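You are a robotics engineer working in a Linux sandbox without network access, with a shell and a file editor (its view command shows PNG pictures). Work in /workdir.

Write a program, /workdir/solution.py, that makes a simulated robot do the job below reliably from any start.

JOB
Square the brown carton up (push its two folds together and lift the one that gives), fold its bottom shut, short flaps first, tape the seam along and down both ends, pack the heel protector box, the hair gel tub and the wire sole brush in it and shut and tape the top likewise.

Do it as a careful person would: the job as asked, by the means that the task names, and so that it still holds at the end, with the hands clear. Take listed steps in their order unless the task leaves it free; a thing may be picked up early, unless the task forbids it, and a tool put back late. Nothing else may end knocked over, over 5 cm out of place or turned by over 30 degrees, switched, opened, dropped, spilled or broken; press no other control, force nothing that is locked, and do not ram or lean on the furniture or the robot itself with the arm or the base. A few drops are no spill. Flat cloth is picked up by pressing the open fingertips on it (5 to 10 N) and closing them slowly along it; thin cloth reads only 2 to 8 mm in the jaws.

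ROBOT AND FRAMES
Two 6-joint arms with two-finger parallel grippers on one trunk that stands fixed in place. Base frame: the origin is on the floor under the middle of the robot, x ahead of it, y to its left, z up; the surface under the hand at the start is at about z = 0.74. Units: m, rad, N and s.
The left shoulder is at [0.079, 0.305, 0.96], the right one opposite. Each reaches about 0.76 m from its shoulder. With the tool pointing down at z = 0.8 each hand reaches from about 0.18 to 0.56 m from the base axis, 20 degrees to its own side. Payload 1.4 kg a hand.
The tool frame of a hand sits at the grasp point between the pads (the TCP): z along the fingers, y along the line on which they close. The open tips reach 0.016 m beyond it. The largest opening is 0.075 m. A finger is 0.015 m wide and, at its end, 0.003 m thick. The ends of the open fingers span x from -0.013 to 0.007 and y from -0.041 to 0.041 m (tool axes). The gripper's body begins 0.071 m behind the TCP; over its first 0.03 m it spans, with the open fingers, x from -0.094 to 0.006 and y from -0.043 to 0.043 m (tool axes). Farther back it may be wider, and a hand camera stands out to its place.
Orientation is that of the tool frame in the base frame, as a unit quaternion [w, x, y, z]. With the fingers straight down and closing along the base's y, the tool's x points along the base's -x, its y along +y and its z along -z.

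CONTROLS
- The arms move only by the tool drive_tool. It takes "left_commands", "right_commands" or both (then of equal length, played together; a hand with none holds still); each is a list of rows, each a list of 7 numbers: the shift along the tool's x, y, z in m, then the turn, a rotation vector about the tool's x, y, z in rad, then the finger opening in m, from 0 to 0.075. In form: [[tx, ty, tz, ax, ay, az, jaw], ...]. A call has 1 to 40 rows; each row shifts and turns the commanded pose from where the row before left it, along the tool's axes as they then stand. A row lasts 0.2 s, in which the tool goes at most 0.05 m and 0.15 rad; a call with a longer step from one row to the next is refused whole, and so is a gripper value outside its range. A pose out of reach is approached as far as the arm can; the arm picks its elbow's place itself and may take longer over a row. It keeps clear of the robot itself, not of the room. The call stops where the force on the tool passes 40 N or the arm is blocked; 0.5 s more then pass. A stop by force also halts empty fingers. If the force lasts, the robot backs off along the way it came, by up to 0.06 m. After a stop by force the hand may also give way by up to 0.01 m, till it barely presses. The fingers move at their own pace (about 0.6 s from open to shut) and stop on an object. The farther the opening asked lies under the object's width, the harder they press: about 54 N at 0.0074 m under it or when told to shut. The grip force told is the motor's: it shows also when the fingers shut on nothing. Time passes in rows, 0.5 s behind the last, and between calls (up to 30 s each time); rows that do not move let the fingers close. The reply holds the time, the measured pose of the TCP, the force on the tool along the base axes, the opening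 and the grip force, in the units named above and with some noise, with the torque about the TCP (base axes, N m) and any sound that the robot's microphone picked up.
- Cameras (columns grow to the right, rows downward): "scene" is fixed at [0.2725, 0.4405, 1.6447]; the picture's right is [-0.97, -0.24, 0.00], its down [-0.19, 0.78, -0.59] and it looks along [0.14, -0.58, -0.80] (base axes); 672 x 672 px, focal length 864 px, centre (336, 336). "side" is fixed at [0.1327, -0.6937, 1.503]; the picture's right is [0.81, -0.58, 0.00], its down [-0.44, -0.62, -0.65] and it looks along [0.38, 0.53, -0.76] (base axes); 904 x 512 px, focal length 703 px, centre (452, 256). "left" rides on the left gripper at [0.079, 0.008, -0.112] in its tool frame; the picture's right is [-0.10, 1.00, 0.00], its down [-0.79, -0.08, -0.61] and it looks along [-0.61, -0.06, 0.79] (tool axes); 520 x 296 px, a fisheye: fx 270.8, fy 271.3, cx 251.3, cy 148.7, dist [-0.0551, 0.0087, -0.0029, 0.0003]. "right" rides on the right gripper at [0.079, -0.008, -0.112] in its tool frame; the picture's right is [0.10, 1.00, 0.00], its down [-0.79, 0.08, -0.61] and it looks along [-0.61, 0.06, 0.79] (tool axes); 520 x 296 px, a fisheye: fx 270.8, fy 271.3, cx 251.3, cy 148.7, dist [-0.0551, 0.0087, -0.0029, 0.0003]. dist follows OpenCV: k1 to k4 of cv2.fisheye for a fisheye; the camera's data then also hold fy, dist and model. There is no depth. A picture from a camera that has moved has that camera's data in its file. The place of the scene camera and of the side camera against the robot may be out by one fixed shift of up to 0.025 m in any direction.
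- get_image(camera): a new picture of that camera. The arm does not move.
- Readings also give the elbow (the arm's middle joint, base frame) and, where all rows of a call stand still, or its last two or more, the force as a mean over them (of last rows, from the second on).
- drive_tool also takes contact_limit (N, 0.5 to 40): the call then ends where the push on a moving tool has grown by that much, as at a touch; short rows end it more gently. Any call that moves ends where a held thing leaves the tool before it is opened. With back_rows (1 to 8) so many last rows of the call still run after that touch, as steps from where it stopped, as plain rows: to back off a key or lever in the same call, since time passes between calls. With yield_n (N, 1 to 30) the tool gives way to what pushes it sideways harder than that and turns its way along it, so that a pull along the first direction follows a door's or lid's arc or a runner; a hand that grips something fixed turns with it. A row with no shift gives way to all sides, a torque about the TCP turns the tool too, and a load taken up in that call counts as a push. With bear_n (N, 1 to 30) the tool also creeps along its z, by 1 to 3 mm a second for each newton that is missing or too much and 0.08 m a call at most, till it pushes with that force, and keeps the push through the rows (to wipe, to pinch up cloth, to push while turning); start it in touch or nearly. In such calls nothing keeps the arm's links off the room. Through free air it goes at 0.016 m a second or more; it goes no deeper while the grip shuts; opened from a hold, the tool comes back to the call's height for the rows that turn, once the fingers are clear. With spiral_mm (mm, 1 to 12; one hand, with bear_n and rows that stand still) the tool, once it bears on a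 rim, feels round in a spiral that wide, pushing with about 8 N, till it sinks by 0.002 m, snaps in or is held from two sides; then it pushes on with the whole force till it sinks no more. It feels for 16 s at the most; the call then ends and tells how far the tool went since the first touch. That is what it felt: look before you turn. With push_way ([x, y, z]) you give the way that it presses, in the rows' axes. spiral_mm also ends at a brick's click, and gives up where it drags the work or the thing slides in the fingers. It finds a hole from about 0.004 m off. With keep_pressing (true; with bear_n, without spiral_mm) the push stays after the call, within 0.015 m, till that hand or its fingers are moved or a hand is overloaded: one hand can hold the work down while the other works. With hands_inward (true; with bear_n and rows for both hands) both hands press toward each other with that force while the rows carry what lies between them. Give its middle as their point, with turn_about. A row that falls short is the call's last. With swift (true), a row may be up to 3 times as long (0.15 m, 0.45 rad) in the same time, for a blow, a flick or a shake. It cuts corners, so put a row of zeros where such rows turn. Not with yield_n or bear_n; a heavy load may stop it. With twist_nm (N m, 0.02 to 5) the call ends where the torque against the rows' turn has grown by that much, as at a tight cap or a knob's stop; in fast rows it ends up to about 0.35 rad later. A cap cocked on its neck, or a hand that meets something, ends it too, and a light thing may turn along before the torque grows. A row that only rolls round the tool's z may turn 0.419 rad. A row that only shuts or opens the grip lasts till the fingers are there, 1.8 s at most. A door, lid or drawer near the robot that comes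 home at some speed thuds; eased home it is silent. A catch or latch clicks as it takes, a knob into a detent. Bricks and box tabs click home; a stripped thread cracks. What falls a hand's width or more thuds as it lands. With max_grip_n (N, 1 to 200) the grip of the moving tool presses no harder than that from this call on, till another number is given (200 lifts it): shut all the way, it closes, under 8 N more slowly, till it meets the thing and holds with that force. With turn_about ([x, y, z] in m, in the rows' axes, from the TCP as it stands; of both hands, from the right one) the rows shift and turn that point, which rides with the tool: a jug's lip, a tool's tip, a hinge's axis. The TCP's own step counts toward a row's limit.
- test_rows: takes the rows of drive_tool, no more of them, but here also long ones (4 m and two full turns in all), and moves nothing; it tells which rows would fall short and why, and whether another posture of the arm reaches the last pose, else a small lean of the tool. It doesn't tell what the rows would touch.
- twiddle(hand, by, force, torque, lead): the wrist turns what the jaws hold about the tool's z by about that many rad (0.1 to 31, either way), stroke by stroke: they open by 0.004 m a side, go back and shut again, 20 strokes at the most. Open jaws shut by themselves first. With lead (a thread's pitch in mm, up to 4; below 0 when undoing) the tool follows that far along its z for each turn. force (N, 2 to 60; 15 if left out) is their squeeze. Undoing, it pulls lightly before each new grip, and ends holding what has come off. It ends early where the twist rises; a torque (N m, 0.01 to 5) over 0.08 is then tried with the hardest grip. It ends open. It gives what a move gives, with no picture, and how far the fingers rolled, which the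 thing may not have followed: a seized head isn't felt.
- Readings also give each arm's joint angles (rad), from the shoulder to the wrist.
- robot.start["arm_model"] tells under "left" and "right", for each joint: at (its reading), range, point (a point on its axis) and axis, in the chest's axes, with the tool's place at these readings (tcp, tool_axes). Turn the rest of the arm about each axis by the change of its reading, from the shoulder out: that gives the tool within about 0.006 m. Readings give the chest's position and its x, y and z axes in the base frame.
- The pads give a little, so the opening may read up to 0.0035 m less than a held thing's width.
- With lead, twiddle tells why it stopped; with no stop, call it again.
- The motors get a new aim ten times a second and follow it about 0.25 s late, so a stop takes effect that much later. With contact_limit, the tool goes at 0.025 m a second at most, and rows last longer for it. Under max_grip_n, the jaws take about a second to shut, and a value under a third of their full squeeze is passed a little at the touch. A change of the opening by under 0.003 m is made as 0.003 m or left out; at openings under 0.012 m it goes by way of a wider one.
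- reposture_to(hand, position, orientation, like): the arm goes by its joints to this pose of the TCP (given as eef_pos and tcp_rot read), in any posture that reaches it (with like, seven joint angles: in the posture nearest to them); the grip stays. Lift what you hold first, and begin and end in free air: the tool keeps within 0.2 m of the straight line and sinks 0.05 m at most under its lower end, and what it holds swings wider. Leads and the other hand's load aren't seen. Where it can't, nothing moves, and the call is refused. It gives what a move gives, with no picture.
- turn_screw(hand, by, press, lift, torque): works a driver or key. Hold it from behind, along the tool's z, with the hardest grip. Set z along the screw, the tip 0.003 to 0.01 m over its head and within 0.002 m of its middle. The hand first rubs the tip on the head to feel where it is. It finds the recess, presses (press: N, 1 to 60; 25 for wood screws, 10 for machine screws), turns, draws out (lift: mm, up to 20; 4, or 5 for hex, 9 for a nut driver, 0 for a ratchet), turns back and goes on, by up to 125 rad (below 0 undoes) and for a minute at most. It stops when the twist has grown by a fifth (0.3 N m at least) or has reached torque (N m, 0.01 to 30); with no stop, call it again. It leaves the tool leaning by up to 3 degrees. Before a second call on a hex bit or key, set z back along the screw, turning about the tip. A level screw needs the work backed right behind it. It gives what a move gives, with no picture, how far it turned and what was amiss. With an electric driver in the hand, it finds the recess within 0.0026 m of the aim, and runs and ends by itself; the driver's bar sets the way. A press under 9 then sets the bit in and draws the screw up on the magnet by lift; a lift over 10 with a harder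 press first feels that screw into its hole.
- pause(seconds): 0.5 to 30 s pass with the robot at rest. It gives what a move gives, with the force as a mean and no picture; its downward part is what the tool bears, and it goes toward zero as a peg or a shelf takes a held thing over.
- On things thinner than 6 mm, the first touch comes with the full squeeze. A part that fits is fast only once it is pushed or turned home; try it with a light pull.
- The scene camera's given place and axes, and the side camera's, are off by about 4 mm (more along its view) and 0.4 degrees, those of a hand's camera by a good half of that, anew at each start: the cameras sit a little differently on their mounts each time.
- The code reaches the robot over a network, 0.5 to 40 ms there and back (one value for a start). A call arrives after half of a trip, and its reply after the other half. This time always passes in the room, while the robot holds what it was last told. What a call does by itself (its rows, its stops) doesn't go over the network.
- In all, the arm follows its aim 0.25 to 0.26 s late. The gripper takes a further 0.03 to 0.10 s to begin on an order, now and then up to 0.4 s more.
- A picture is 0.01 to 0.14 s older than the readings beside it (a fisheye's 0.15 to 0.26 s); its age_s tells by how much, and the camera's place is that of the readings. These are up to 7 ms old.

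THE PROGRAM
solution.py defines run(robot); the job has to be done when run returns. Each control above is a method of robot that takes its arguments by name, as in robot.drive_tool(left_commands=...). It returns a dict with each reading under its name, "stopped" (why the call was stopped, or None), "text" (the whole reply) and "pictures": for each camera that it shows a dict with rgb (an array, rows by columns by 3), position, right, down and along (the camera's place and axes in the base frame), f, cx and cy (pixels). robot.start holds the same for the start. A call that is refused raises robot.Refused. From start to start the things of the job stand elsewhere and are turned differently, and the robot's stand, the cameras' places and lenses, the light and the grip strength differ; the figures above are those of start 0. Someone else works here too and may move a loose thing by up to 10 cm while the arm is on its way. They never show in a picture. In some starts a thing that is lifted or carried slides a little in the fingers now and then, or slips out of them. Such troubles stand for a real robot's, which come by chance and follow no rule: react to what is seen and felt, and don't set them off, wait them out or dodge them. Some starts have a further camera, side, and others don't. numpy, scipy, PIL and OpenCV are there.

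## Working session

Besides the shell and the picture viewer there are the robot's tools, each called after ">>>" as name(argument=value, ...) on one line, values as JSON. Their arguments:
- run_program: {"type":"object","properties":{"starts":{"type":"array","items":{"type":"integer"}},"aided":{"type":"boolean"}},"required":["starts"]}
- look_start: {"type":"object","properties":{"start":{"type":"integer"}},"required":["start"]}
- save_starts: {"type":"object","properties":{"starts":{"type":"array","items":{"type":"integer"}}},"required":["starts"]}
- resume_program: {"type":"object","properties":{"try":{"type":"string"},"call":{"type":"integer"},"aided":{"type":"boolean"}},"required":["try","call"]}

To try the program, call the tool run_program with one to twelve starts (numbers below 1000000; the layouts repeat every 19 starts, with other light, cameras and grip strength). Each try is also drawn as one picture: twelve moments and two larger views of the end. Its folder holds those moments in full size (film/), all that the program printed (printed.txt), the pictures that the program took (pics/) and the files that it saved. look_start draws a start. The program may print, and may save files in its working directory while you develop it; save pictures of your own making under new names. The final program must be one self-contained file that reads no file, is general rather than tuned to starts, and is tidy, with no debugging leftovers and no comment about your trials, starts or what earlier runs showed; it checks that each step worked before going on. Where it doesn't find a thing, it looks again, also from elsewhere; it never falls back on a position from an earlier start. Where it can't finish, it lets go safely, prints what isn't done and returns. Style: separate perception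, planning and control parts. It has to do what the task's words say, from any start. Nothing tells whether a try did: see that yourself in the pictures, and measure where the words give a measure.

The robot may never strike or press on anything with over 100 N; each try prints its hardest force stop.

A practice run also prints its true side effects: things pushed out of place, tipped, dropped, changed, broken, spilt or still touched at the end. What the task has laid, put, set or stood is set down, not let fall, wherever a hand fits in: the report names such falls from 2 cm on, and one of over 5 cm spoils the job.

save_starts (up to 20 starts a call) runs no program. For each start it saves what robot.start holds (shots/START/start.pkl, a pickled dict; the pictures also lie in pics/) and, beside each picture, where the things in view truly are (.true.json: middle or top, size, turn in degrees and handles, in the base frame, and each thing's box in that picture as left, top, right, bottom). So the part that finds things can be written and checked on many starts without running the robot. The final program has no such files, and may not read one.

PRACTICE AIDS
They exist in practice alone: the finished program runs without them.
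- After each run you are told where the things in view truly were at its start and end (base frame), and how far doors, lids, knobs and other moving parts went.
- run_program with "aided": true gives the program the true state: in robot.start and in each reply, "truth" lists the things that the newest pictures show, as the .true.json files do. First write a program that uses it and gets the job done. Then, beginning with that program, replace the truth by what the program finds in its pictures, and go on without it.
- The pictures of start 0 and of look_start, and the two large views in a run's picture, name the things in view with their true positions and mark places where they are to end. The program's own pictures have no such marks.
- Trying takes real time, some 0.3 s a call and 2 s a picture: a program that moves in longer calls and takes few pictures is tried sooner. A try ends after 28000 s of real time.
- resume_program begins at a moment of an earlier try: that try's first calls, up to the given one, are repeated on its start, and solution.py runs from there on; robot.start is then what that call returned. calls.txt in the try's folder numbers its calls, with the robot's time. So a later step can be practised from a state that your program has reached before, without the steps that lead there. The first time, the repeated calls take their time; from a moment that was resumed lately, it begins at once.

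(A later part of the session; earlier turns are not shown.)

```bash
cd /workdir && cat src/b8_space.py src/c_control.py
```

```text
# =============================================================================
# Planning: the room that the arms need
# =============================================================================

class Body:
    """The links and the hand of one arm as balls: rows of x, y, z and radius."""

    UPRIGHT = vec(0, 0, math.pi / 2, 0, math.pi / 2, 0)
    # Link, and the ball's place ahead of and above the shoulder in the upright posture.
    LINKS = [(0, -0.02, -0.055, 0.06), (0, 0, 0, 0.05), (1, 0, 0.09, 0.04), (1, 0, 0.18, 0.04), (1, 0, 0.264, 0.052), (2, 0.05, 0.315, 0.048),
             (2, 0.11, 0.324, 0.036), (2, 0.155, 0.324, 0.036), (2, 0.2, 0.324, 0.036), (2, 0.245, 0.324, 0.046),
             (3, 0.315, 0.372, 0.038), (4, 0.319, 0.324, 0.038)]
    PALM = ([(-0.044, 0, -0.128, 0.033), (0.08, 0, -0.114, 0.018), (0.045, 0, -0.12, 0.008), (0.015, 0, -0.125, 0.008)]
            + [(x, y, -0.084, 0.019) for x in (-0.077, -0.044, -0.011) for y in (-0.026, 0, 0.026)]
            + [(-0.088, y, -0.076, 0.009) for y in (-0.037, -0.012, 0.012, 0.037)])
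    FINGER = np.array([(-0.003, 0.002, 0.011, 0.005), (-0.0035, 0.0025, 0.0055, 0.006), (-0.004, 0.003, 0.0, 0.007),
                       (-0.006, 0.004, -0.0075, 0.008), (-0.008, 0.005, -0.015, 0.009), (-0.0085, 0.006, -0.024, 0.01),
                       (-0.009, 0.007, -0.033, 0.011), (-0.026, 0.007, -0.036, 0.011), (-0.0105, 0.008, -0.045, 0.012),
                       (-0.012, 0.009, -0.056, 0.013), (-0.04, 0.009, -0.056, 0.013), (-0.068, 0.009, -0.06, 0.013)])
    FIXED = 2  # so many of the first balls stay where they are
    ENDS = 14  # so many of the last balls are the slim ends of the two fingers
    GUARD = vec(*[0.008] * 10, 0.026, 0.01)  # the robot keeps its links so much farther from the other arm

    def __init__(self, kin):
        self.kin = kin
        back = [inverse(T) for T in kin.frames(self.UPRIGHT)]
        shoulder = apply(inverse(back[0]), kin.points[1])
        self.owner = [link[0] for link in self.LINKS]
        self.centres = np.array([(*apply(back[i], shoulder + vec(x, 0, z)), 1) for i, x, z, _ in self.LINKS])
        self.radii = [link[3] for link in self.LINKS]

    def hand(self, jaw):
        fingers = np.stack([(self.FINGER + vec(0, jaw / 2, 0, 0)) * vec(1, s, 1, 1) for s in (1, -1)], 1)
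        return np.vstack([self.PALM, fingers[::-1].reshape(-1, 4)])

    def balls(self, q, held):
        """The arm's balls in a posture, followed by those that ride on the tool."""
        frames = self.kin.frames(q)
        links = (frames[..., self.owner, :, :] @ self.centres[:, :, None])[..., 0]
        links[..., 3] = self.radii
        return np.concatenate([links, placed(frames[..., -1, :, :] @ self.kin.home, held)], -2)


def placed(T, balls):
    balls = np.asarray(balls, float).reshape(-1, 4)
    centres = apply(T, balls[:, :3])
    return np.concatenate([centres, np.broadcast_to(balls[:, 3:], centres.shape[:-1] + (1,))], -1)


def guarded(balls):
    """An arm's balls as large as the other arm has to take them."""
    balls = balls.copy()
    balls[..., :len(Body.GUARD), 3] += Body.GUARD
    return balls


def apart(a, b):
    """The least distance between two sets of balls."""
    p, q = a[..., :3], b[..., :3]
    squares = (p * p).sum(-1)[..., None] + (q * q).sum(-1)[..., None, :] - 2 * p @ np.swapaxes(q, -1, -2)
    return (np.sqrt(np.maximum(squares, 0)) - a[..., :, None, 3] - b[..., None, :, 3]).min((-1, -2))


class Obstacles:
    """Blocks to keep clear of, blocks that the fingertips may touch, and perhaps the other arm's balls."""

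    ARM_GAP = 0.006

    def __init__(self, blocks, balls=None, touched=()):
        self.count = len(blocks)
        blocks = [*blocks, *touched]
        back = inverse(np.array([b.frame for b in blocks]))
        self.turns, self.shifts = back[:, :3, :3].reshape(-1, 3).T, back[:, :3, 3].ravel()
        self.halves = np.array([b.half for b in blocks]).ravel()
        self.balls = balls

    def distances(self, balls):
        """Rows for the balls, columns for the blocks."""
        d = np.abs(balls[..., :3] @ self.turns + self.shifts) - self.halves
        x, y, z = d[..., 0::3], d[..., 1::3], d[..., 2::3]
        outside = np.sqrt(np.maximum(x, 0) ** 2 + np.maximum(y, 0) ** 2 + np.maximum(z, 0) ** 2)
        d = outside + np.minimum(np.maximum(np.maximum(x, y), z), 0) - balls[..., 3:]
        d[..., -Body.ENDS:, self.count:] = np.inf
        return d

    def room(self, balls):
        room = self.distances(balls[..., Body.FIXED:, :]).min((-1, -2))
        return room if self.balls is None else np.minimum(room, apart(guarded(balls), self.balls) - self.ARM_GAP)


def find_route(body, held, obstacles, start, goal, wanted=0.03):
    """Postures that lead from one posture to another with room to spare, or None."""
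    kin = body.kin
    low, high = np.minimum(kin.limits[:, 0] + 0.1, np.minimum(start, goal)), np.maximum(kin.limits[:, 1] - 0.1, np.maximum(start, goal))
    low[2] = min(0.5, start[2], goal[2])
    weights = vec(0.45, 0.45, 0.35, 0.2, 0.17, 0.08)
    ends = [(q, obstacles.room(body.balls(q, held)) - 0.002) for q in (start, goal)]
    rng = np.random.default_rng(0)

    def length(a, b):
        return np.linalg.norm((a - b) * weights, axis=-1)

    def fits(q):
        need = min(wanted, *(room + 0.15 * length(q, end) for end, room in ends))
        balls = body.balls(q, held)
        return obstacles.room(balls) >= need and np.linalg.norm(balls[len(body.LINKS) - 1, :2] - kin.base[:2]) > 0.1

    def clear(a, b):
        count = math.ceil(length(a, b) / 0.012)
        return all(fits(a + (b - a) * k / count) for k in rng.permutation(count) + 1)

    def chain(tree, i):
        return [] if i is None else chain(tree, tree[1][i]) + [tree[0][i]]

    if clear(start, goal):
        return [start, goal]
    trees = [([start], [None]), ([goal], [None])]
    for attempt in range(1500):
        (nodes, parents), (others, _) = trees[attempt % 2], trees[1 - attempt % 2]
        spread = 0.25 + attempt / 1000
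        target = np.clip(start + rng.uniform(-0.1, 1.1) * (goal - start) + rng.normal(0, spread, 6), low, high)
        near = int(length(np.array(nodes), target).argmin())
        q = nodes[near] + (target - nodes[near]) * min(1.0, rng.uniform(0.04, 0.2) / max(length(nodes[near], target), 1e-9))
        if not clear(nodes[near], q):
            continue
        nodes.append(q)
        parents.append(near)
        meet = int(length(np.array(others), q).argmin())
        if clear(q, others[meet]):
            i, j = (len(nodes) - 1, meet) if attempt % 2 == 0 else (meet, len(nodes) - 1)
            route = chain(trees[0], i) + chain(trees[1], j)[::-1]
            break
    else:
        return None
    for _ in range(40):
        i, j = sorted(rng.integers(0, len(route) - 1, 2))
        a, b = (route[k] + rng.uniform() * (route[k + 1] - route[k]) for k in (i, j))
        if i < j and clear(a, b):
            route = route[:i + 1] + [a, b] + route[j + 1:]
    short = [0]
    while short[-1] < len(route) - 1:
        short.append(next(k for k in range(len(route) - 1, short[-1], -1)
                          if k == short[-1] + 1 or clear(route[short[-1]], route[k])))
    return [route[k] for k in short]


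# =============================================================================
# Control
# =============================================================================

ROW_TIME, MAX_ROWS = 0.2, 40
SIDES = ("left", "right")
STIFFNESS = vec(80, 80, 80, 10, 10, 10)  # N m per rad, from the shoulder to the wrist
LEVERS = vec(0.5, 0.5, 0.35, 0.25, 0.19, 0.06)  # about how far the fingertips are from each joint's axis
FINGERTIP = vec(0, 0, 0.016)
NO_FORCE = np.zeros(3)
MAX_STRAIN = 0.114  # an arm that trails its command by much more counts as blocked


class Trouble(Exception):
    """A step that did not work."""


class Arm:
    """One arm: its model, its last reading, the pose aimed at and the pose that it was told for that."""

    def __init__(self, side, reading, model):
        self.side = side
        self.kin = Kinematics(model[side], np.array(reading["chest position"]))
        self.body = Body(self.kin)
        self.read(reading)
        self.aim, self.told, self.adrift = self.pose.copy(), self.pose.copy(), False
        self.push = NO_FORCE  # the force that the working point of the tool is to exert
        self.carry()
        self.trim = np.zeros(6)  # what is added to the joints against friction and unforeseen loads
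        self.jaw = OPEN if self.width > OPEN - 0.003 else self.width

    def read(self, reading):
        w, x, y, z = reading[self.side + "_tcp_rot"]
        self.pose = pose(reading[self.side + "_eef_pos"], Rotation.from_quat([x, y, z, w]).as_matrix())
        self.force = np.array(reading.get(self.side + "_mean force", reading[self.side + "_ft_force"]))
        self.moment = np.array(reading[self.side + "_moment"])
        self.width = reading[self.side + "_grip_width"]
        self.q = np.array(reading[self.side + "_joint angles"])[[0, 1, 3, 4, 5, 6]]

    def carry(self, cargo=np.zeros((0, 4)), weight=0.0, weight_at=np.zeros(3)):
        """Note what the hand holds: its balls, its weight and where that acts."""
        self.cargo, self.weight, self.weight_at, self.point = cargo, weight, weight_at, FINGERTIP

    def halt(self):
        """After a stop the robot holds the arm about where it is; just where is not known."""
        self.aim, self.told, self.push = self.pose.copy(), self.pose.copy(), NO_FORCE
        self.trim, self.adrift = np.zeros(6), True

    @property
    def lag(self):
        """From where the working point is to where it is aimed, leaving out the way in which it pushes."""
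        lag = apply(self.aim, self.point) - apply(self.pose, self.point)
        return lag - self.push * (self.push @ lag) / max(self.push @ self.push, 1e-9)

    def give(self, T, push):
        """The posture at a pose, and how far its soft joints give way under the load and the push."""
        q = self.kin.joints(T)
        torque = sum((force[..., None, :] @ self.kin.jacobian(q, apply(T, point))[..., :3, :])[..., 0, :]
                     for point, force in ((self.point, push), (self.weight_at, Z * self.weight)))
        return q, torque / STIFFNESS

    def loaded(self, T, push):
        """The pose to tell so that the soft arm stands at T while it bears its load and pushes."""
        q, give = self.give(T, push)
        behind = (T if gap(T, self.pose)[0] < 0.04 else self.aim)[:3, 3] - self.pose[:3, 3]
        for share in np.arange(1.0, 0.0, -0.04):
            told = self.kin.forward(q + share * (give + self.trim)) @ inverse(self.kin.forward(q)) @ T
            if np.linalg.norm(told[:3, 3] - T[:3, 3] + behind) < MAX_STRAIN:
                break
        return told

    def retrim(self, most, gain=0.8):
        """Make up for what the arm trails behind its aim, with about so many newtons at most."""
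        limit = most * LEVERS / STIFFNESS
        wanted = shifted(self.aim, apply(self.pose, self.point) + self.lag - apply(self.aim, self.point))
        self.trim = np.clip(self.trim + gain * (self.kin.joints(wanted) - self.kin.joints(self.pose)), -limit, limit)

    def margin(self, T, push=NO_FORCE):
        """How far (rad) the arm stays from its limits at a pose, and at the pose that it is told for that."""
        q, give = self.give(T, push)
        return np.minimum(self.kin.margin(T), self.kin.slack(q + give))

    def held(self, jaw=None):
        """The balls that ride on the tool: its cargo, then the hand."""
        return np.vstack([self.cargo, self.body.hand(max(self.jaw, self.width) if jaw is None else jaw)])

    def balls(self, T=None, jaw=None):
        """The room that the arm takes from the other one."""
        return guarded(self.body.balls(self.kin.joints(self.aim if T is None else T), self.held(jaw)))


class Rig:
    """The robot, driven by tool poses in the base frame. A stage is a pose, or a pose and a push."""

    def __init__(self, robot, model=None):
        self.robot = robot
        self.left, self.right = self.arms = [Arm(s, robot.start, model or robot.start["arm_model"]) for s in SIDES]
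        self.reply = robot.start

    def note(self, reply):
        self.reply = reply
        for arm in self.arms:
            arm.read(reply)
        return reply

    def follow(self, paths, jaws=None, speed=0.15, spin=0.6, **options):
        """Lead the arms through their lists of stages, in step. Returns why it stopped early, or None."""
        jaws = jaws or {}
        arms = [a for a in self.arms if a in paths or a in jaws]
        steps = {a: [(a.aim, a.push, a.told)] for a in arms}
        for i in range(max([len(p) for p in paths.values()] + [1])):
            goals = {}
            for a in arms:
                stage = paths[a][min(i, len(paths[a]) - 1)] if a in paths else (a.aim, a.push)
                aim, push = stage if isinstance(stage, tuple) else (stage, NO_FORCE)
                goals[a] = (aim, push, a.loaded(aim, push) if a in paths else a.told)
            gaps = [gap(steps[a][-1][2], goals[a][2]) for a in arms]
            count = max(1, *(math.ceil(max(d / speed, r / spin) / ROW_TIME - 1e-6) for d, r in gaps))
            for a in arms:
                start, goal = steps[a][-1], goals[a]
                steps[a] += [(blend(start[0], goal[0], s), (1 - s) * start[1] + s * goal[1], blend(start[2], goal[2], s))
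                             for s in np.arange(1, count + 1) / count]
        for a in arms:
            a.jaw = float(np.clip(jaws.get(a, a.jaw), SHUT, OPEN))
        for first in range(0, len(steps[arms[0]]) - 1, MAX_ROWS):
            parts = {a: steps[a][first:first + MAX_ROWS + 1] for a in arms}
            rows = {a.side + "_commands": [self._row(A[2], B[2], a.jaw) for A, B in zip(p, p[1:])]
                    for a, p in parts.items()}
            reply = self.note(self.robot.drive_tool(**rows, **options))
            stopped = reply["stopped"] or ("out of reach" if "out of reach" in reply["text"] else None)
            if stopped:
                for a in self.arms if reply["stopped"] else arms:
                    a.halt()
                return stopped
            for a in arms:
                a.aim, a.push, a.told = parts[a][-1]
        return None

    @staticmethod
    def _row(A, B, jaw):
        step = inverse(A) @ B
        return [float(v) for v in (*step[:3, 3], *rotvec(step[:3, :3]), jaw)]

    def move(self, arm, *path, jaw=None, **options):
        return self.follow({arm: list(path)}, {} if jaw is None else {arm: jaw}, **options)

    def other(self, arm):
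        return self.right if arm is self.left else self.left

    def travel(self, arm, goal, blocks, jaw=None, speed=0.24):
        """Take an arm through free air to a pose, round the blocks and the other arm."""
        arm.trim = np.zeros(6)
        if arm.adrift:
            self.reposture(arm, arm.pose)
        held = arm.held(None if jaw is None else max(jaw, arm.width))
        route = find_route(arm.body, held, Obstacles(blocks, self.other(arm).balls()),
                           arm.kin.joints(arm.aim), arm.kin.joints(goal))
        if route is None:
            raise Trouble("the %s arm has no free way" % arm.side)
        path = []
        for a, b in zip(route, route[1:]):
            count = max(1, math.ceil(np.abs(b - a).max() / 0.02))
            path += [arm.kin.forward(a + (b - a) * k / count) for k in range(1, count + 1)]
        rows = [arm.aim]
        for T, ahead in zip(path, path[1:]):
            far, turn = gap(rows[-1], ahead)
            if max(far / speed, turn / 0.7) > 0.9 * ROW_TIME:
                rows.append(T)
        stopped = self.move(arm, *rows[1:], goal, jaw=jaw, speed=speed, spin=0.7)
        if stopped:
            raise Trouble("the %s arm was stopped on its way: %s" % (arm.side, stopped))

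    def reposture(self, arm, goal):
        """Go to a pose by the joints; this also ties the robot's commanded pose to the one on record."""
        told = arm.loaded(goal, NO_FORCE)
        x, y, z, w = Rotation.from_matrix(told[:3, :3]).as_quat()
        self.note(self.robot.reposture_to(hand=arm.side, position=told[:3, 3].tolist(), orientation=[w, x, y, z],
                                          like=np.insert(arm.q, 2, 0.0).tolist()))
        arm.aim, arm.push, arm.told, arm.adrift = goal, NO_FORCE, told, False

    def creep(self, paths, most=10.0, jaws=None, near=0.005, tries=3, speed=0.06, **options):
        """Lead the arms through their stages, catching up at each, so that they keep to the way against resistance."""
        for i in range(max(len(p) for p in paths.values())):
            lags = dict.fromkeys(paths, np.inf)
            for _ in range(tries):
                stopped = self.follow({a: [p[min(i, len(p) - 1)]] for a, p in paths.items()},
                                      {a: j[i] for a, j in (jaws or {}).items()}, speed=speed, **options)
                if stopped:
                    return stopped
                for a in paths:
                    stuck = np.linalg.norm(a.lag) > max(0.7 * lags[a], 0.01)
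                    a.retrim(most, 2.0 if stuck else 0.8)
                    lags[a] = np.linalg.norm(a.lag)
                if max(lags.values()) < near:
                    break
        return None

    def settle(self, arm, rounds=2):
        """Take out what the soft arm trails behind its aim in free air."""
        for _ in range(rounds):
            if max(np.multiply(gap(arm.pose, arm.aim), (1, 0.1))) < 0.002:
                break
            arm.retrim(8.0)
            self.move(arm, arm.aim)

    def grip(self, arm, jaw, **options):
        return self.follow({}, {arm: jaw}, **options)

    def rest(self, seconds=0.5):
        self.note(self.robot.pause(seconds=seconds))
```

```bash
cd /workdir && cat src/b9_plans.py
```

```text
# =============================================================================
# Planning: how to hold the hand
# =============================================================================

def spread_turns():
    """Tool axes spread evenly over all ways in which the fingers point down or level."""
    out = []
    for slant in np.arange(0, 100, 9) * DEG:
        for heading in np.linspace(0, 2 * math.pi, max(1, round(36 * math.sin(slant))), endpoint=False):
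            lean = rot(vec(math.sin(heading), -math.cos(heading), 0) * slant)
            out += [lean @ hand(roll) for roll in np.arange(-180, 180, 15) * DEG]
    return np.array(out)


TURNS = spread_turns()
TIP = vec(-0.003, 0, 0.016)  # the middle of the ends of the fingers
OPEN, SHUT, PINCH_JAW = 0.075, 0.0, 0.05
ALL = object()


def turns_about(y, slants=np.arange(-90, 91, 5) * DEG):
    """Tool axes for fingers that close along a level line, either way round."""
    return np.concatenate([rot(np.outer(slants, y)) @ axes(-Z, y * sign) for sign in (1, -1)])


def touching(point, normal, turns, jaw=0.0):
    """Tool poses whose fingertips just touch a face over one of its points."""
    proud = np.abs(normal @ turns)[..., :2] @ vec(0.007, jaw / 2 + 0.003)
    return pose(point + proud[..., None] * normal - turns @ TIP, turns)


class Stage:
    """One moment of a move: the poses to choose from, the push to exert and what stands round the arm."""

    def __init__(self, poses, space, push=np.zeros(3)):
        self.poses, self.space, self.push = poses, space, push


def choose(arm, stages, jaw, cost=0.0, least=0.0):
    """The pick among the stages' poses that leaves most reach and room, as a path; None where there is none."""
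    margin = np.min([arm.kin.margin(s.poses) for s in stages], 0)
    able = np.flatnonzero((margin > 0.05) & np.isfinite(cost))
    if not len(able):
        return None
    margin = np.min([arm.margin(s.poses[able], s.push) for s in stages], 0)
    score = np.where(margin > 0.05, 3 * np.minimum(margin, 0.3), -np.inf) - np.broadcast_to(cost, len(stages[0].poses))[able]
    order = np.argsort(-score)[:2000]
    able, score, held = able[order], score[order], arm.held(jaw)
    room = np.min([s.space.room(arm.body.balls(arm.kin.joints(s.poses[able]), held)) for s in stages], 0)
    score = np.where(room >= least, score + 75 * np.minimum(room, 0.02), -np.inf)
    best = int(score.argmax())
    arm.note = (round(float(margin[order][best]), 2), round(float(room[best]), 4), round(float(room.max()), 4))
    return [(s.poses[able[best]], s.push) for s in stages] if np.isfinite(score[best]) else None


def around(blocks, carton=None, touched=(), balls=None):
    """The blocks, the trunk, the table and the carton as obstacles; fingertips may touch the table and the panels named."""
    panels = carton.panels() if carton else {}
    touched = panels if touched is ALL else touched
    return Obstacles([*blocks, *TRUNK, *(b for k, b in panels.items() if k not in touched)], balls,
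                     [TABLE_TOP, *(panels[k] for k in touched)])


def clearance(carton, blocks):
    """How far the carton's panels stay from the blocks."""
    grid = np.array([(x, 0, z) for x in (-1, -0.5, 0, 0.5, 1) for z in (-1, 0, 1)])
    points = np.vstack([apply(panel.frame, grid * panel.half) for panel in carton.panels().values()])
    return Obstacles(blocks).distances(np.column_stack([points, np.zeros(len(points))])).min() if blocks else np.inf


def each(choices, turns):
    """Every one of the choices with every one of the turns, as two arrays of equal length."""
    choices = np.asarray(choices, float)
    return np.repeat(choices, len(turns), 0), np.tile(turns, (len(choices), 1, 1))


def balls_along(arm, path, jaw):
    return [arm.balls(T, jaw) for T, _ in path]


# =============================================================================
# Planning: squaring the carton and moving it
# =============================================================================

SQUEEZES = np.array([(2, 8), (3, 16), (5, 20), (9, 20), (14, 20), (20, 18), (28, 16), (38, 14), (50, 11), (65, 9), (80, 8),
                     (92, 6), (102, 3)]) * (DEG, 1)  # opening of the sleeve, and the push between its folds
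OVERBEND = np.array([105, 115, 125, 135, 141]) * DEG


def plan_slide(left, right, sheet, goal, blocks):
    """Paths for two fingertips that press on the flat carton and drag it to another place."""
    spots = np.array([(x, 0.007, z) for x in (-0.13, -0.065, 0, 0.065, 0.13) for z in (-0.085, 0, 0.085)])
    places = [sheet.moved(blend(sheet.frame, goal.frame, s)) for s in np.linspace(0, 1, 5)]
    paths, pivot = {}, None
    for arm, outward in ((left, Y), (right, -Y)):
        spot, turns = each(spots, TURNS[TURNS[:, 2, 2] < -0.6][::3])
        cost = 1.0 + turns[:, 2, 2] - 4 * (spot @ (sheet.frame[:3, :3] + goal.frame[:3, :3]).T) @ outward
        if pivot is not None:
            cost = np.where(np.linalg.norm(spot - pivot, axis=1) > 0.16, cost, np.inf)
        others = balls_along(left, paths[left], SHUT) if paths else [None] * 9
        moments = [(places[0], 0.035, 0), (places[0], 0, 0), *((c, 0, 8) for c in places), (goal, 0, 0), (goal, 0.035, 0)]
        paths[arm] = choose(arm, [Stage(touching(apply(c.frame, spot) + Z * h, Z, turns), around(blocks, c, ALL, balls), -Z * push)
                                  for (c, h, push), balls in zip(moments, others)], SHUT, cost, 0.004)
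        if paths[arm] is None:
            return None
        pivot = apply(inverse(sheet.frame), apply(paths[arm][1][0], TIP))
    return paths


def plan_squeeze(left, right, sheet, blocks, gauge, lean):
    """Paths that push the folds together: the left fingertip stays on the table and the right one lifts its fold.

    A fold gives only if it is pushed at the height of its crease. Both hands lean outward with one finger on the table,
    so that the edge of the other finger is at that height; gauge is the opening of the right hand for this. The right
    one goes on alone till the sleeve is bent so far over that it springs back to square, and then lets it come up.
    """
    u = sheet.frame[:3, 0]
    v = np.cross(Z, u)
    near_fold = vec(*sheet.foot[:2], TABLE + Carton.CARD) - u * Carton.LENGTH / 2
    yaws, signs = np.tile(np.arange(-24, 25, 4) * DEG, 2), np.repeat([1, -1], 13)

    def wall(opening):
        return u * math.cos(opening) + Z * math.sin(opening)

    def diagonal(opening):
        return u * Carton.LENGTH + wall(opening) * Carton.WIDTH

    def stage(edge, slant, jaw, opening, push):
        turns = rot(np.outer(yaws, Z)) @ rot(v * slant) @ axes(-Z, np.outer(signs, u))
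        to_edge = TIP - np.sign(slant) * np.outer(signs, Y) * (jaw / 2 + 0.003)
        back = np.sign(slant) * np.outer(0.007 * np.abs(np.sin(yaws)), u)
        sleeve = Carton.lying(*sheet.foot, math.pi / 2 - opening)
        return Stage(pose(edge + back - (turns @ to_edge[..., None])[..., 0], turns), around(blocks, sleeve, ALL), push)

    def far_stage(opening, push, offset=0.0):
        slant = np.interp(opening, (50 * DEG, 135 * DEG), (35 * DEG, 12 * DEG))
        return stage(near_fold + diagonal(opening) + offset, slant, gauge, opening, push)

    flat = SQUEEZES[0, 0]
    stages = [stage(near_fold + Z * h - u * 0.016, -lean, SHUT, flat, -Z * push) for h, push in ((0.04, 0), (0, 3))]
    stages += [stage(near_fold, -lean, SHUT, min(a, 85 * DEG), unit(diagonal(a)) @ u * u * push - Z * 3) for a, push in SQUEEZES]
    near = choose(left, stages, SHUT, np.abs(yaws))
    stages = [far_stage(flat, -Z * push, Z * h + u * 0.016) for h, push in ((0.04, 0), (0, 3))]
    stages += [far_stage(a, -unit(diagonal(a)) * push - Z * 3 * (a == flat)) for a, push in SQUEEZES]
    stages += [far_stage(a, -wall(a) * 6 + np.cross(wall(a), v) * 4.5) for a in OVERBEND]
    stages += [far_stage(a * DEG, -wall(a * DEG) * push, Z * h) for a, push, h in ((120, 3, 0), (100, 1, 0.003), (85, 0, 0.01))]
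    far = choose(right, stages, gauge, np.abs(yaws))
    return None if near is None or far is None else {left: near, right: far}


def pinches(offsets):
    """Ways to pinch a flap over its free edge, in the flap's frame, and how far along the edge each of them is."""
    slants = np.arange(-75, 76, 5) * DEG
    inward = np.outer(np.sin(slants), X) - np.outer(np.cos(slants), Z)
    along, turns = each(offsets, np.concatenate([axes(inward, Y), axes(inward, -Y)]))
    return along, pose(np.outer(along, X) + vec(0, Carton.CARD / 2, 0.048), turns)


def plan_carry(arm, carton, goal, blocks, balls):
    """A path for a hand that pinches a long flap at the +z end, lifts the carton, turns it and sets it down.

    The hand cannot be held level near the table, so it bends the flap of a lying carton up a little as it takes it.
    """
    lying = carton.frame[2, 2] < 0.5
    level = TABLE + 0.15 if lying else carton.frame[2, 3] + 0.02
    lifted = [shifted(T, Z * (level - T[2, 3])) for T in (carton.frame, goal)]
    places = [*(blend(*lifted, s) for s in np.linspace(0.2 * lying, 1, 7)), shifted(goal, -Z * 0.003)]
    if min(clearance(carton.moved(T), blocks) for T in places) < 0.008:
        return None
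    along, pinch = pinches(np.arange(-0.06, 0.061, 0.02))
    bend = -18 * DEG * lying
    moments = [(carton.frame, bend, 0.055), (carton.frame, bend, 0), *((T, 0, 0) for T in places), (places[-1], 0, 0.055)]
    for side in (FAR,) if lying else (FAR, NEAR):
        stages = []
        for T, angle, back in moments:
            there = carton.moved(T)
            solid = [panel for key, panel in there.panels().items() if key != (side, 1)]
            grip = there.flap(side, 1, there.flaps[1][side] + angle) @ pinch @ pose(-Z * back)
            stages.append(Stage(grip, around(blocks + solid, balls=balls)))
        path = choose(arm, stages, PINCH_JAW, 6 * np.abs(along) + 0.5 * np.abs(pinch[:, 0, 2]), 0.002)
        if path:
            return path
    return None


# =============================================================================
# Planning: shutting the flaps
# =============================================================================

SHORTS_IN = {LEFT: 90 * DEG, RIGHT: 90 * DEG}
BRACING = 42 * DEG  # from this angle on a short flap keeps the sleeve square
CREASE_JAW = 0.064


def plan_roll(arm, carton, side, blocks):
    """A path for fingers that pinch a long flap at its left end, turn it in about its hinge and let it come back.

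    They point nearly along the hinge, or the broad side of the hand would meet the opposite flap.
    """
    along = np.sign(carton.flap(side, 1)[:3, 0] @ carton.frame[:3, 0])
    slants = np.arange(65, 111, 2.5) * DEG
    inward = np.outer(np.sin(slants), X * along) - np.outer(np.cos(slants), Z)
    pinch = pose((-along * 0.083, Carton.CARD / 2, 0.044), np.concatenate([axes(inward, Y), axes(inward, -Y)]))
    back = pinch @ pose(-Z * 0.05)
    first = carton.flaps[1][side]
    moments = [(first, back, 0), (first, pinch, 0), (first, pinch, 5)]
    moments += [(a, pinch, 7) for a in np.linspace(first, 82 * DEG, 6)[1:]]
    moments += [(66 * DEG, pinch, 4), (42 * DEG, pinch, 0), (42 * DEG, back, 0)]
    stages = []
    for angle, grip, push in moments:
        state = carton.folded({**SHORTS_IN, side: angle})
        solid = [panel for key, panel in state.panels().items() if key not in ((side, 1), (side, 0), (LEFT, 1), (LEFT, 0))]
        stages.append(Stage(state.flap(side, 1) @ grip, around(blocks + solid), -Z * push))
    return choose(arm, stages, 0.01, 2 * np.tile(np.abs(slants - 85 * DEG), 2), 0.004)


def plan_brace(arm, carton, blocks):
    """A path for fingers that pinch the right flap and turn it part way in, where it keeps the sleeve square.

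    The hand slants far to the near side, to leave room for the other one.
    """
    _, pinch = pinches([0.025 * np.sign(carton.flap(RIGHT, 1)[:3, 0] @ carton.frame[:3, 1])])
    square = Carton(carton.frame, 0.0, carton.flaps)
    first = carton.flaps[1][RIGHT]
    moments = [(carton, first, 0.05, 0), (carton, first, 0, 0), (square, first, 0, 2),
               *((square, a, 0, 2) for a in np.linspace(first, max(first, BRACING), 4)[1:]),
               *((square, max(first, 15 * DEG), *rest) for rest in ((0, 4), (0, 0), (0.05, 0)))]
    stages = []
    for state, angle, back, push in moments:
        solid = [panel for key, panel in state.panels().items() if key != (RIGHT, 1)]
        stages.append(Stage(state.flap(RIGHT, 1, angle) @ shifted(pinch, Z * back), around(blocks + solid), -Z * push))
    return choose(arm, stages, 0.02, 10 * np.abs(stages[2].poses[:, :3, 2] @ carton.frame[:3, 1] - 0.8))


def plan_crease(arm, carton, side, blocks, early, late):
    """A path for open fingers that fold a short flap in and then pinch it against its wall, so that it stays down.

    One finger leads the flap and the other ends up outside the wall. The balls of the other arm are given for the time
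    till the flap is level and for the time after.
    """
    wall, f = carton.wall(side), carton.frame[:3, 1]
    out = wall[:3, 1]
    turns = np.array([rot(out * pitch) @ rot(np.cross(Z, out) * lean) @ axes(-Z, out * sign) for sign in (1, -1)
                      for pitch in np.arange(-50, 51, 5) * DEG for lean in np.arange(5, 26, 5) * DEG])
    aside, turns = each(np.arange(-0.02, 0.031, 0.01), turns)
    inward = -turns[:, :, 1] * np.sign(turns[:, :, 1] @ out)[:, None]

    def stage(angle, point, finger, balls):
        state = carton.folded({side: angle})
        poses = pose(point + np.outer(aside, f) - inward * finger - turns @ TIP, turns)
        return Stage(poses, around(blocks, state, [(side, 1)], balls))

    angles = np.linspace(min(carton.flaps[1][side], 90 * DEG), 90 * DEG, 6)
    stages = [stage(a, apply(carton.flap(side, 1, a), (0, Carton.CARD + off, 0.05)), CREASE_JAW / 2 + 0.004, early)
              for a, off in zip([angles[0], *angles], [0.016] + [0] * 6)]
    for angle, depth in ((110, 0.025), (130, 0.046), (130, -0.08)):
        stages.append(stage(angle * DEG, apply(wall, (0, -0.011, Carton.HINGE[0] - depth)), 0.0, late))
    stages.insert(0, Stage(shifted(stages[0].poses, Z * 0.03 + out * 0.01), stages[0].space))
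    return choose(arm, stages, CREASE_JAW, 10 * np.abs(aside) + 2 * np.abs(inward[:, 2] - 0.25))


def plan_tuck(arm, carton, blocks, early, late):
    """A path for a fingertip that folds the right flap in and keeps it down while the near flap is turned over it.

    The balls of the other arm are given for the time before and the time after the short flap is down.
    """
    aside, turns = each((0.015, 0.025), TURNS[TURNS[:, 2, 2] < -0.6])

    def stage(angle, off, near, balls):
        state = carton.folded({RIGHT: angle, NEAR: near})
        flap = state.flap(RIGHT, 1)
        share = np.clip(angle / (80 * DEG), 0, 1)
        point = apply(flap, (0, Carton.CARD + off, 0.047)) + np.outer(share * aside, carton.frame[:3, 1])
        return Stage(touching(point, flap[:3, 1], turns), around(blocks, state, [(RIGHT, 1)], balls))

    angles = np.linspace(min(carton.flaps[1][RIGHT], 80 * DEG), 102 * DEG, 7)
    stages = [stage(a, off, 0, early) for a, off in zip([angles[0], *angles], [0.018] + [0] * 7)]
    stages += [stage(angles[-1], 0, near * DEG, late) for near in (45, 80)]
    stages.append(Stage(shifted(stages[-1].poses, Z * 0.08), stages[-1].space))
    stages.insert(0, Stage(shifted(stages[0].poses, Z * 0.03 + carton.frame[:3, 0] * 0.01), stages[0].space))
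    facing = -turns[:, :, 2] @ carton.flap(RIGHT, 1, angles[0])[:3, 1]
    return choose(arm, stages, SHUT, np.where(facing > 0.05, 1 + turns[:, 2, 2], np.inf), 0.002)


CLAMPING = [(0.075, OPEN), (0.03, OPEN), (0.02, 0.07), (0.012, 0.055), (0.006, 0.04), (0, 0.03), (-0.003, 0.03)]


def plan_clamp(arm, carton, blocks):
    """A path for open fingers that come down on both long flaps and draw together as these shut."""
    u, f = carton.frame[:3, 0], carton.frame[:3, 1]
    turns = turns_about(f)
    shut = around(blocks, carton.folded(dict.fromkeys(range(4), 90 * DEG)), ALL)
    seam = apply(carton.frame, (-0.05, 0, Carton.HINGE[1] + Carton.CARD))
    stages = [Stage(touching(seam + Z * height, Z, turns), shut) for height, _ in CLAMPING]
    stages.append(Stage(stages[-1].poses, shut, -Z * 14))
    path = choose(arm, stages, 0.06, 2 * np.abs(turns[:, :, 2] @ u - 0.65))
    return path and path[:-1]


# =============================================================================
# Planning: taping
# =============================================================================

_END, _TOP = Carton.LENGTH / 2 + Carton.CARD + Gun.RADIUS, Carton.HINGE[1] + Carton.CARD + Gun.RADIUS
# The roller's x and z on the carton, the gun's tilt in degrees, and its push along x and downward.
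UP_AND_ON = [(_END + 0.03, 0, 0, 0, 0), (_END, 0, 0, 0, 0), *((_END - 0.005, z, 0, -5, 0) for z in (0, 0.02, 0.04)),
             (_END - 0.005, _TOP - 0.005, 0, -2, 0), (0.095, _TOP + 0.002, 5, 0, 0), (0.07, _TOP, 8, 0, 0),
             (0.06, _TOP, 10, 0, 4), *((x, _TOP, 12, 0, 8) for x in (0.05, 0.03, 0.01))]
ALONG = [(x, _TOP, tilt, 0, 8) for x, tilt in ((-0.015, 22), (-0.04, 33), (-0.06, 44), (-0.08, 55))]
OVER = [(-0.097, _TOP, 58, 0, 5), (-0.115, _TOP - 0.002, 60, 0, 1), (-_END - 0.01, 0.04, 62, 0, 0), (-_END - 0.006, 0.022, 62, 0, 0)]
DOWN = [(-_END, z, 62, 5, 0) for z in (0.022, 0.011, 0)]
CUTTING = [(-_END, 0, tilt, 2, 0) for tilt in (52, 44, 36, 28, 20)]


def plan_taping(carton, hold, moments):
    """The path of the hand for some moments of the taping; hold is the gun's frame in the hand's."""
    u = carton.frame[:3, 0]
    path = []
    for x, z, tilt, along, down in moments:
        turn = rot(np.cross(u, Z) * tilt * DEG) @ np.column_stack([-Z, u, np.cross(u, Z)])
        path.append((pose(apply(carton.frame, (x, 0, z)) - turn @ Gun.ROLLER, turn) @ inverse(hold), u * along - Z * down))
    return path


def plan_steady(arm, carton, blocks, balls):
    """A path for a fingertip that presses the shut carton on the table, beside the tape."""
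    spot, turns = each([(x, y, Carton.HINGE[1] + Carton.CARD) for x in (-0.03, 0, 0.03, 0.06) for y in (0, 0.035)], TURNS[::2])
    space = around(blocks, carton, ALL, balls)
    stages = [Stage(touching(apply(carton.frame, spot) + Z * h, Z, turns), space, -Z * push) for h, push in ((0.03, 0), (0, 0), (0, 13))]
    return choose(arm, stages, SHUT, 1.5 * (1 + turns[:, 2, 2]), 0.004)


# =============================================================================
# Planning: taking things and setting them down
# =============================================================================

def plan_transfer(arm, grips, start, goal, spaces, jaw, cost=0.0, least=0.002):
    """A path that takes a thing by one of the grips, lifts it, sets it down at the goal and leaves it."""
    back = grips @ pose(-Z * 0.07)
    poses = [start @ back, start @ grips, shifted(start @ grips, Z * 0.04),
             shifted(goal @ grips, Z * 0.04), goal @ grips, goal @ back]
    return choose(arm, [Stage(T, spaces[i // 3]) for i, T in enumerate(poses)], jaw, cost, least)


CLASP = 11.0


def plan_clasp(left, right, carton, goal, blocks):
    """Paths for two fingertips that clasp the carton by its end walls, lift it, turn it and set it down.

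    To be laid on its far side it is turned only part way in the air, and then rolled on over its edge.
    """
    tipped = goal[2, 2] < 0.5
    edge = vec(0, Carton.WIDTH / 2 + Carton.CARD, -Carton.HINGE[1] - Carton.FLAP)
    landing = [shifted(goal @ turn_about(edge, X * a * DEG * tipped), -Z * 0.004) for a in (22, 11, 0)]
    turning = [blend(carton.frame, landing[0], s) for s in np.linspace(0, 1, 7)]
    places = [carton.frame, *(shifted(T, Z * (TABLE + 0.022 - apply(T, edge)[2])) for T in turning), *landing]
    if min(clearance(carton.moved(T), blocks) for T in places[1:]) < 0.008:
        return None
    moments = [(places[0], 0.025, 0), (places[0], 0, 0), *((T, 0, CLASP) for T in places), (places[-1], 0, 0), (goal, 0.025, 0)]
    frames = [pose(apply(T, (0, -0.02, -0.018)), moments[min(i, 10)][0][:3, :3]) for i, (T, _, _) in enumerate(moments)]
    paths = {}
    for arm, side, out in ((left, LEFT, -X), (right, RIGHT, X)):
        turns = (rot(np.outer(np.arange(0, 360, 10) * DEG, out))[:, None] @ axes(-out, Z)
                 @ rot(np.outer(np.arange(-78, 79, 6) * DEG, Y))).reshape(-1, 3, 3)
        grips = touching(out * (Carton.LENGTH / 2 + Carton.CARD), out, turns)
        stages = [Stage(frame @ shifted(grips, out * off), around(blocks, carton.moved(T), [(side, 0)]), -T[:3, :3] @ out * push)
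                  for frame, (T, off, push) in zip(frames, moments)]
        paths[arm] = choose(arm, stages, SHUT, 0.5 + 0.5 * turns[:, :, 2] @ out)
        if paths[arm] is None:
            return None
    return paths
```

```bash
cd /workdir && cat src/d_steps.py
```

```text
# =============================================================================
# The job, step by step
# =============================================================================

PARKS = {"left": pose((0.26, 0.44, 1.0), hand(0.5)), "right": pose((0.24, -0.55, 1.0), hand(-0.9))}
SQUARING_YAW, TIPPING_YAW, TAPING_YAW = np.array([-100, -108, -56]) * DEG


def part(paths, first, last=None):
    return {arm: path[first:last] for arm, path in paths.items()}


class Job:
    def __init__(self, rig, eye):
        self.rig, self.eye = rig, eye
        self.left, self.right = rig.arms

    @property
    def carton(self):
        return self.eye.carton

    def solids(self):
        return [TABLE_TOP, *TRUNK, *self.eye.blocks(), *self.carton.panels().values()]

    def take(self, arm, path, jaw, name, balls, weight, heavy_at):
        """Grip a thing along the first half of a transfer and lift it."""
        rig = self.rig
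        self.approach({arm: path}, jaw)
        rig.move(arm, path[1], speed=0.08)
        rig.settle(arm)
        rig.grip(arm, SHUT)
        hold = inverse(arm.pose) @ self.eye.lift(name)
        arm.carry(placed(hold, balls), weight, apply(hold, heavy_at))
        rig.move(arm, path[2], speed=0.08)
        DBG('took', name, arm.width, I(hold[:3, 3], 1000))
        return hold

    def put(self, arm, path, jaw, name, goal):
        """Set the held thing down along the second half of a transfer and leave it."""
        rig = self.rig
        rig.travel(arm, path[3][0], self.solids(), speed=0.18)
        rig.settle(arm)
        rig.move(arm, path[4], speed=0.06)
        arm.carry()
        rig.move(arm, (path[4][0], -Z * 2), speed=0.06)
        rig.move(arm, path[4], jaw=jaw)
        rig.grip(arm, jaw)
        rig.move(arm, path[5], speed=0.1)
        self.eye.set_down(name, goal)

    def park(self, *arms):
        for arm in arms or self.rig.arms:
            self.rig.travel(arm, PARKS[arm.side], self.solids())

    def approach(self, paths, *jaws):
        """Bring the hands to the first stages of their paths."""
        for (arm, path), jaw in zip(paths.items(), jaws):
            if path is None:
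                raise Trouble("the %s hand cannot get there" % arm.side)
            self.rig.travel(arm, path[0][0], self.solids(), jaw)
        for arm in paths:
            self.rig.settle(arm)

    # ----- the carton as a whole

    def carry(self, goals):
        """Take the carton by a flap to the first of these places that a hand can reach."""
        rig, blocks = self.rig, self.eye.blocks()
        plans = ((arm, goal, plan_carry(arm, self.carton, goal.frame, blocks, rig.other(arm).balls()))
                 for goal in goals for arm in rig.arms)
        arm, goal, path = next((plan for plan in plans if plan[2]), (None, None, None))
        if path is None:
            raise Trouble("no hand can carry the carton on")
        DBG('carry', arm.side, cs(goal), arm.note)
        self.approach({arm: path}, PINCH_JAW)
        rig.move(arm, path[1], speed=0.06)
        rig.grip(arm, SHUT)
        rig.move(arm, path[2], speed=0.08, spin=0.4)
        rig.move(arm, *path[3:-2], speed=0.1, spin=0.5)
        rig.settle(arm)
        rig.move(arm, path[-2], speed=0.05)
        rig.grip(arm, PINCH_JAW)
        rig.move(arm, path[-1], speed=0.08)
        self.eye.look(goal)
        SHOW('free')

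    def clasp(self, goals):
        """Take the carton between both hands to the first of these places that they can reach."""
        rig, blocks = self.rig, self.eye.blocks()
        plans = ((goal, plan_clasp(*rig.arms, self.carton, goal.frame, blocks)) for goal in goals)
        goal, paths = next((plan for plan in plans if plan[1]), (None, None))
        if paths is None:
            raise Trouble("the hands cannot clasp the carton")
        DBG('clasp', cs(goal), self.left.note, self.right.note)
        self.approach(paths, SHUT, SHUT)
        rig.follow(part(paths, 1, 3), speed=0.08)
        for i in range(3, 13):
            rig.follow(part(paths, i, i + 1), speed=0.04, spin=0.3)
            c=named_like(true_carton(things(rig.robot.get_image(camera='scene'))),CTX.get('R',self.carton.frame[:3,:3])); CTX['R']=c.frame[:3,:3]; DBG(round(math.acos(min(1,c.frame[2,2]))/DEG),round(c.frame[2,3]*1000),*[I(apply(inverse(c.frame),apply(a.pose,TIP)),1000) for a in rig.arms])
            if np.linalg.norm(apply(self.left.pose,TIP)-apply(self.right.pose,TIP))<0.19: raise Trouble('lost')
        rig.follow(part(paths, 13), speed=0.06)
        self.eye.look(goal)
        SHOW('free')

    def turn_over(self):
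        lying = [Carton.lying(x, y, yaw * DEG) for yaw in (-100, -90) for x in (0.42, 0.45) for y in (-0.22, -0.26)]
        for _ in range(3):
            self.clasp([self.carton.moved(other.flipped().frame) for other in lying] + [self.carton.standing(0.44, -0.23, -70 * DEG)])
            if self.carton.frame[2, 2] < 0.5:
                break
            MARK()
        self.eye.look(self.carton.flipped())
        self.park()
        MARK()
        self.carry([self.carton.standing(0.46, -0.22, -56 * DEG)])

    # ----- the flaps

    def work_in(self, arm, path, steady):
        """Fold a short flap along a path while the other hand keeps to its stage.

        Where the flap's corner jams on a long flap the hand eases off, and the sleeve then slips square.
        """
        rig = self.rig
        for before, stage in zip(path, path[1:]):
            way = unit(stage[0][:3, 3] - before[0][:3, 3])
            for _ in range(5):
                stopped = rig.creep({arm: [stage], rig.other(arm): [steady]}, most=13, tries=3, near=0.009)
                if not stopped and arm.lag @ way < 0.013:
                    break
                SHOW('jam')
                arm.trim = np.zeros(6)
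                rig.move(arm, shifted(arm.aim, -arm.lag - unit(arm.lag + 1e-6 * Z) * 0.006), speed=0.08)
            else:
                raise Trouble("a short flap jams")

    def pinch_crease(self, arm, path):
        rig = self.rig
        rig.creep({arm: path[8:10]}, most=12, near=0.008)
        SHOW('down')
        rig.grip(arm, 0.023)
        SHOW('pinched %.4f' % arm.width)
        rig.grip(arm, 0.052)
        arm.trim = np.zeros(6)
        rig.move(arm, path[10], speed=0.15)

    def crease_left_flap(self):
        """Bend the left flap so far over that it stays down, while the right hand keeps the sleeve square."""
        left, right, rig, blocks = self.left, self.right, self.rig, self.eye.blocks()
        brace = plan_brace(right, self.carton, blocks)
        self.approach({right: brace}, 0.03)
        rig.move(right, brace[1], speed=0.06)
        rig.settle(right)
        rig.grip(right, SHUT)
        rig.move(right, *brace[2:6], speed=0.06, spin=0.4)
        self.eye.look(self.carton.folded({RIGHT: BRACING}))
        SHOW('braced'); MARK()
        crease = plan_crease(left, self.carton, LEFT, blocks, *balls_along(right, brace[5:7], 0.004))
        DBG(left.note)
        self.approach({left: crease}, CREASE_JAW)
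        rig.move(left, crease[1], speed=0.1)
        self.work_in(left, crease[1:8], brace[5])
        right.trim = np.zeros(6)
        rig.move(right, brace[6], speed=0.08, spin=0.5)
        self.pinch_crease(left, crease)
        rig.move(right, brace[7], speed=0.08, spin=0.5)
        rig.grip(right, 0.03)
        rig.move(right, brace[8], speed=0.08)
        self.eye.look(self.carton.folded({LEFT: 82 * DEG, RIGHT: 15 * DEG}))
        SHOW('creased'); MARK()
        if self.carton.flaps[1][LEFT] < 0.9: raise Trouble('crease')

    def take_long_flap(self, side):
        left, rig = self.left, self.rig
        roll = plan_roll(left, self.carton, side, self.eye.blocks())
        self.approach({left: roll}, 0.036)
        rig.move(left, roll[1], speed=0.08)
        rig.grip(left, SHUT)
        if left.width < 0.0015:
            raise Trouble("the fingers missed a long flap")
        rig.move(left, roll[2])
        self.eye.look()
        SHOW('pinch'); MARK()
        return roll

    def roll_long_flap(self, side, roll):
        left, rig = self.left, self.rig
        left.trim = np.zeros(6)
        rig.move(left, *roll[3:8], roll[7], roll[7], *roll[8:10], speed=0.1, spin=0.5)
        rig.grip(left, 0.016)
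        rig.move(left, roll[10], speed=0.08)
        self.eye.look(self.carton.folded({side: 40 * DEG}))
        SHOW('let go')

    def fold_flaps(self):
        left, right, rig, blocks = self.left, self.right, self.rig, self.eye.blocks()
        roll = self.take_long_flap(NEAR)
        tuck = plan_tuck(right, self.carton, blocks, left.balls(), np.vstack(balls_along(left, roll[3:], 0.016)))
        DBG(right.note)
        self.approach({right: tuck}, SHUT)
        rig.move(right, tuck[1], speed=0.1)
        self.work_in(right, tuck[1:9], roll[2])
        SHOW('tucked')
        self.roll_long_flap(NEAR, roll)
        right.trim = np.zeros(6)
        rig.move(right, tuck[-1], speed=0.12)
        self.park(right)
        self.eye.look(self.carton.folded(SHORTS_IN))
        SHOW('trapped'); MARK()
        self.roll_long_flap(FAR, self.take_long_flap(FAR))

    def clamp(self):
        path = plan_clamp(self.left, self.carton, self.eye.blocks())
        self.approach({self.left: path}, OPEN)
        for stage, (_, jaw) in zip(path[1:], CLAMPING[1:]):
            self.rig.creep({self.left: [stage]}, most=22, jaws={self.left: [jaw]}, near=0.004)
        SHOW('clamp')
        if min(self.eye.look().flaps[1]) < 1.3: raise Trouble('clamp')

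    # ----- the tape

    def plan_gun(self, grips, start, goal):
        space = around(self.eye.blocks(but="gun"), self.carton, balls=self.left.balls())
        return plan_transfer(self.right, grips, start, goal, (space, space), OPEN)

    def move_gun(self, goal):
        path = self.plan_gun(Gun.CARRYING, self.eye.gun, goal)
        self.take(self.right, path, OPEN, "gun", Gun.BALLS, Gun.WEIGHT, Gun.HEAVY_AT)
        self.put(self.right, path, OPEN, "gun", goal)

    def draw_gun(self, hold, moments):
        """Lead the roller through some moments. Returns the hold, corrected by where the last of them was felt."""
        right = self.right
        for stage in plan_taping(self.carton, hold, moments):
            self.rig.creep({right: [stage]}, most=10, tries=2, speed=0.05)
            ROLLER()
        if not right.push.any():
            return hold
        way = unit(right.push)
        short = way * (way @ (apply(right.aim, right.point) - apply(right.pose, right.point)))
        return inverse(right.pose) @ shifted(right.pose @ hold, short)

    def tape(self):
        left, right, rig, rack = self.left, self.right, self.rig, self.eye.gun
        fetch = self.plan_gun(Gun.TAPING, rack, rack)
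        hold = self.take(right, fetch, OPEN, "gun", Gun.BALLS, Gun.WEIGHT, Gun.HEAVY_AT)
        self.clamp()
        self.eye.look(self.carton.folded(dict.fromkeys(range(4), 90 * DEG)))
        right.point = apply(hold, Gun.ROLLER)
        self.approach({right: plan_taping(self.carton, hold, UP_AND_ON)}, None)
        MEM['tape'] = hold, rack, fetch
        MARK()
        self.lay_tape(hold)
        self.put(right, fetch, OPEN, "gun", rack)

    def lay_tape(self, hold):
        left, right, rig, u = self.left, self.right, self.rig, self.carton.frame[:3, 0]
        hold = inverse(right.pose) @ self.eye.see_held("gun", right.pose @ hold)
        right.point = apply(hold, Gun.ROLLER)
        self.draw_gun(hold, UP_AND_ON[1:])
        left.trim = np.zeros(6)
        rig.move(left, shifted(left.pose, Z * 0.03 - u * 0.03), shifted(left.pose, Z * 0.06 - u * 0.1), speed=0.1)
        self.park(left)
        hold = self.draw_gun(hold, ALONG)
        right.point = apply(hold, Gun.ROLLER)
        self.draw_gun(hold, OVER)
        MEM['hold'] = hold; SHOW('over'); MARK()
        self.tape_down(hold)

    def tape_down(self, hold):
        left, right, rig = self.left, self.right, self.rig
        balls = np.vstack(balls_along(right, plan_taping(self.carton, hold, OVER[-1:] + DOWN + CUTTING[:-1]), Gun.HANDLE))
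        steady = plan_steady(left, self.carton, self.eye.blocks(), balls)
        DBG(left.note)
        self.approach({left: steady}, SHUT)
        rig.creep({left: steady[1:]}, tries=2)
        hold = self.draw_gun(hold, DOWN)
        right.point = apply(hold, Gun.ROLLER)
        SHOW('down')
        for stage in plan_taping(self.carton, hold, CUTTING):
            rig.creep({right: [stage]}, tries=1, speed=0.05)
            ROLLER()
            if "snap" in rig.reply["text"]:
                break
        else:
            raise Trouble("the tape is not cut")
        right.trim = left.trim = np.zeros(6)
        rig.move(right, shifted(right.aim, -self.carton.frame[:3, 0] * 0.03), speed=0.06)
        rig.move(left, steady[0], speed=0.1)
        self.park(left)
        SHOW('cut')
```

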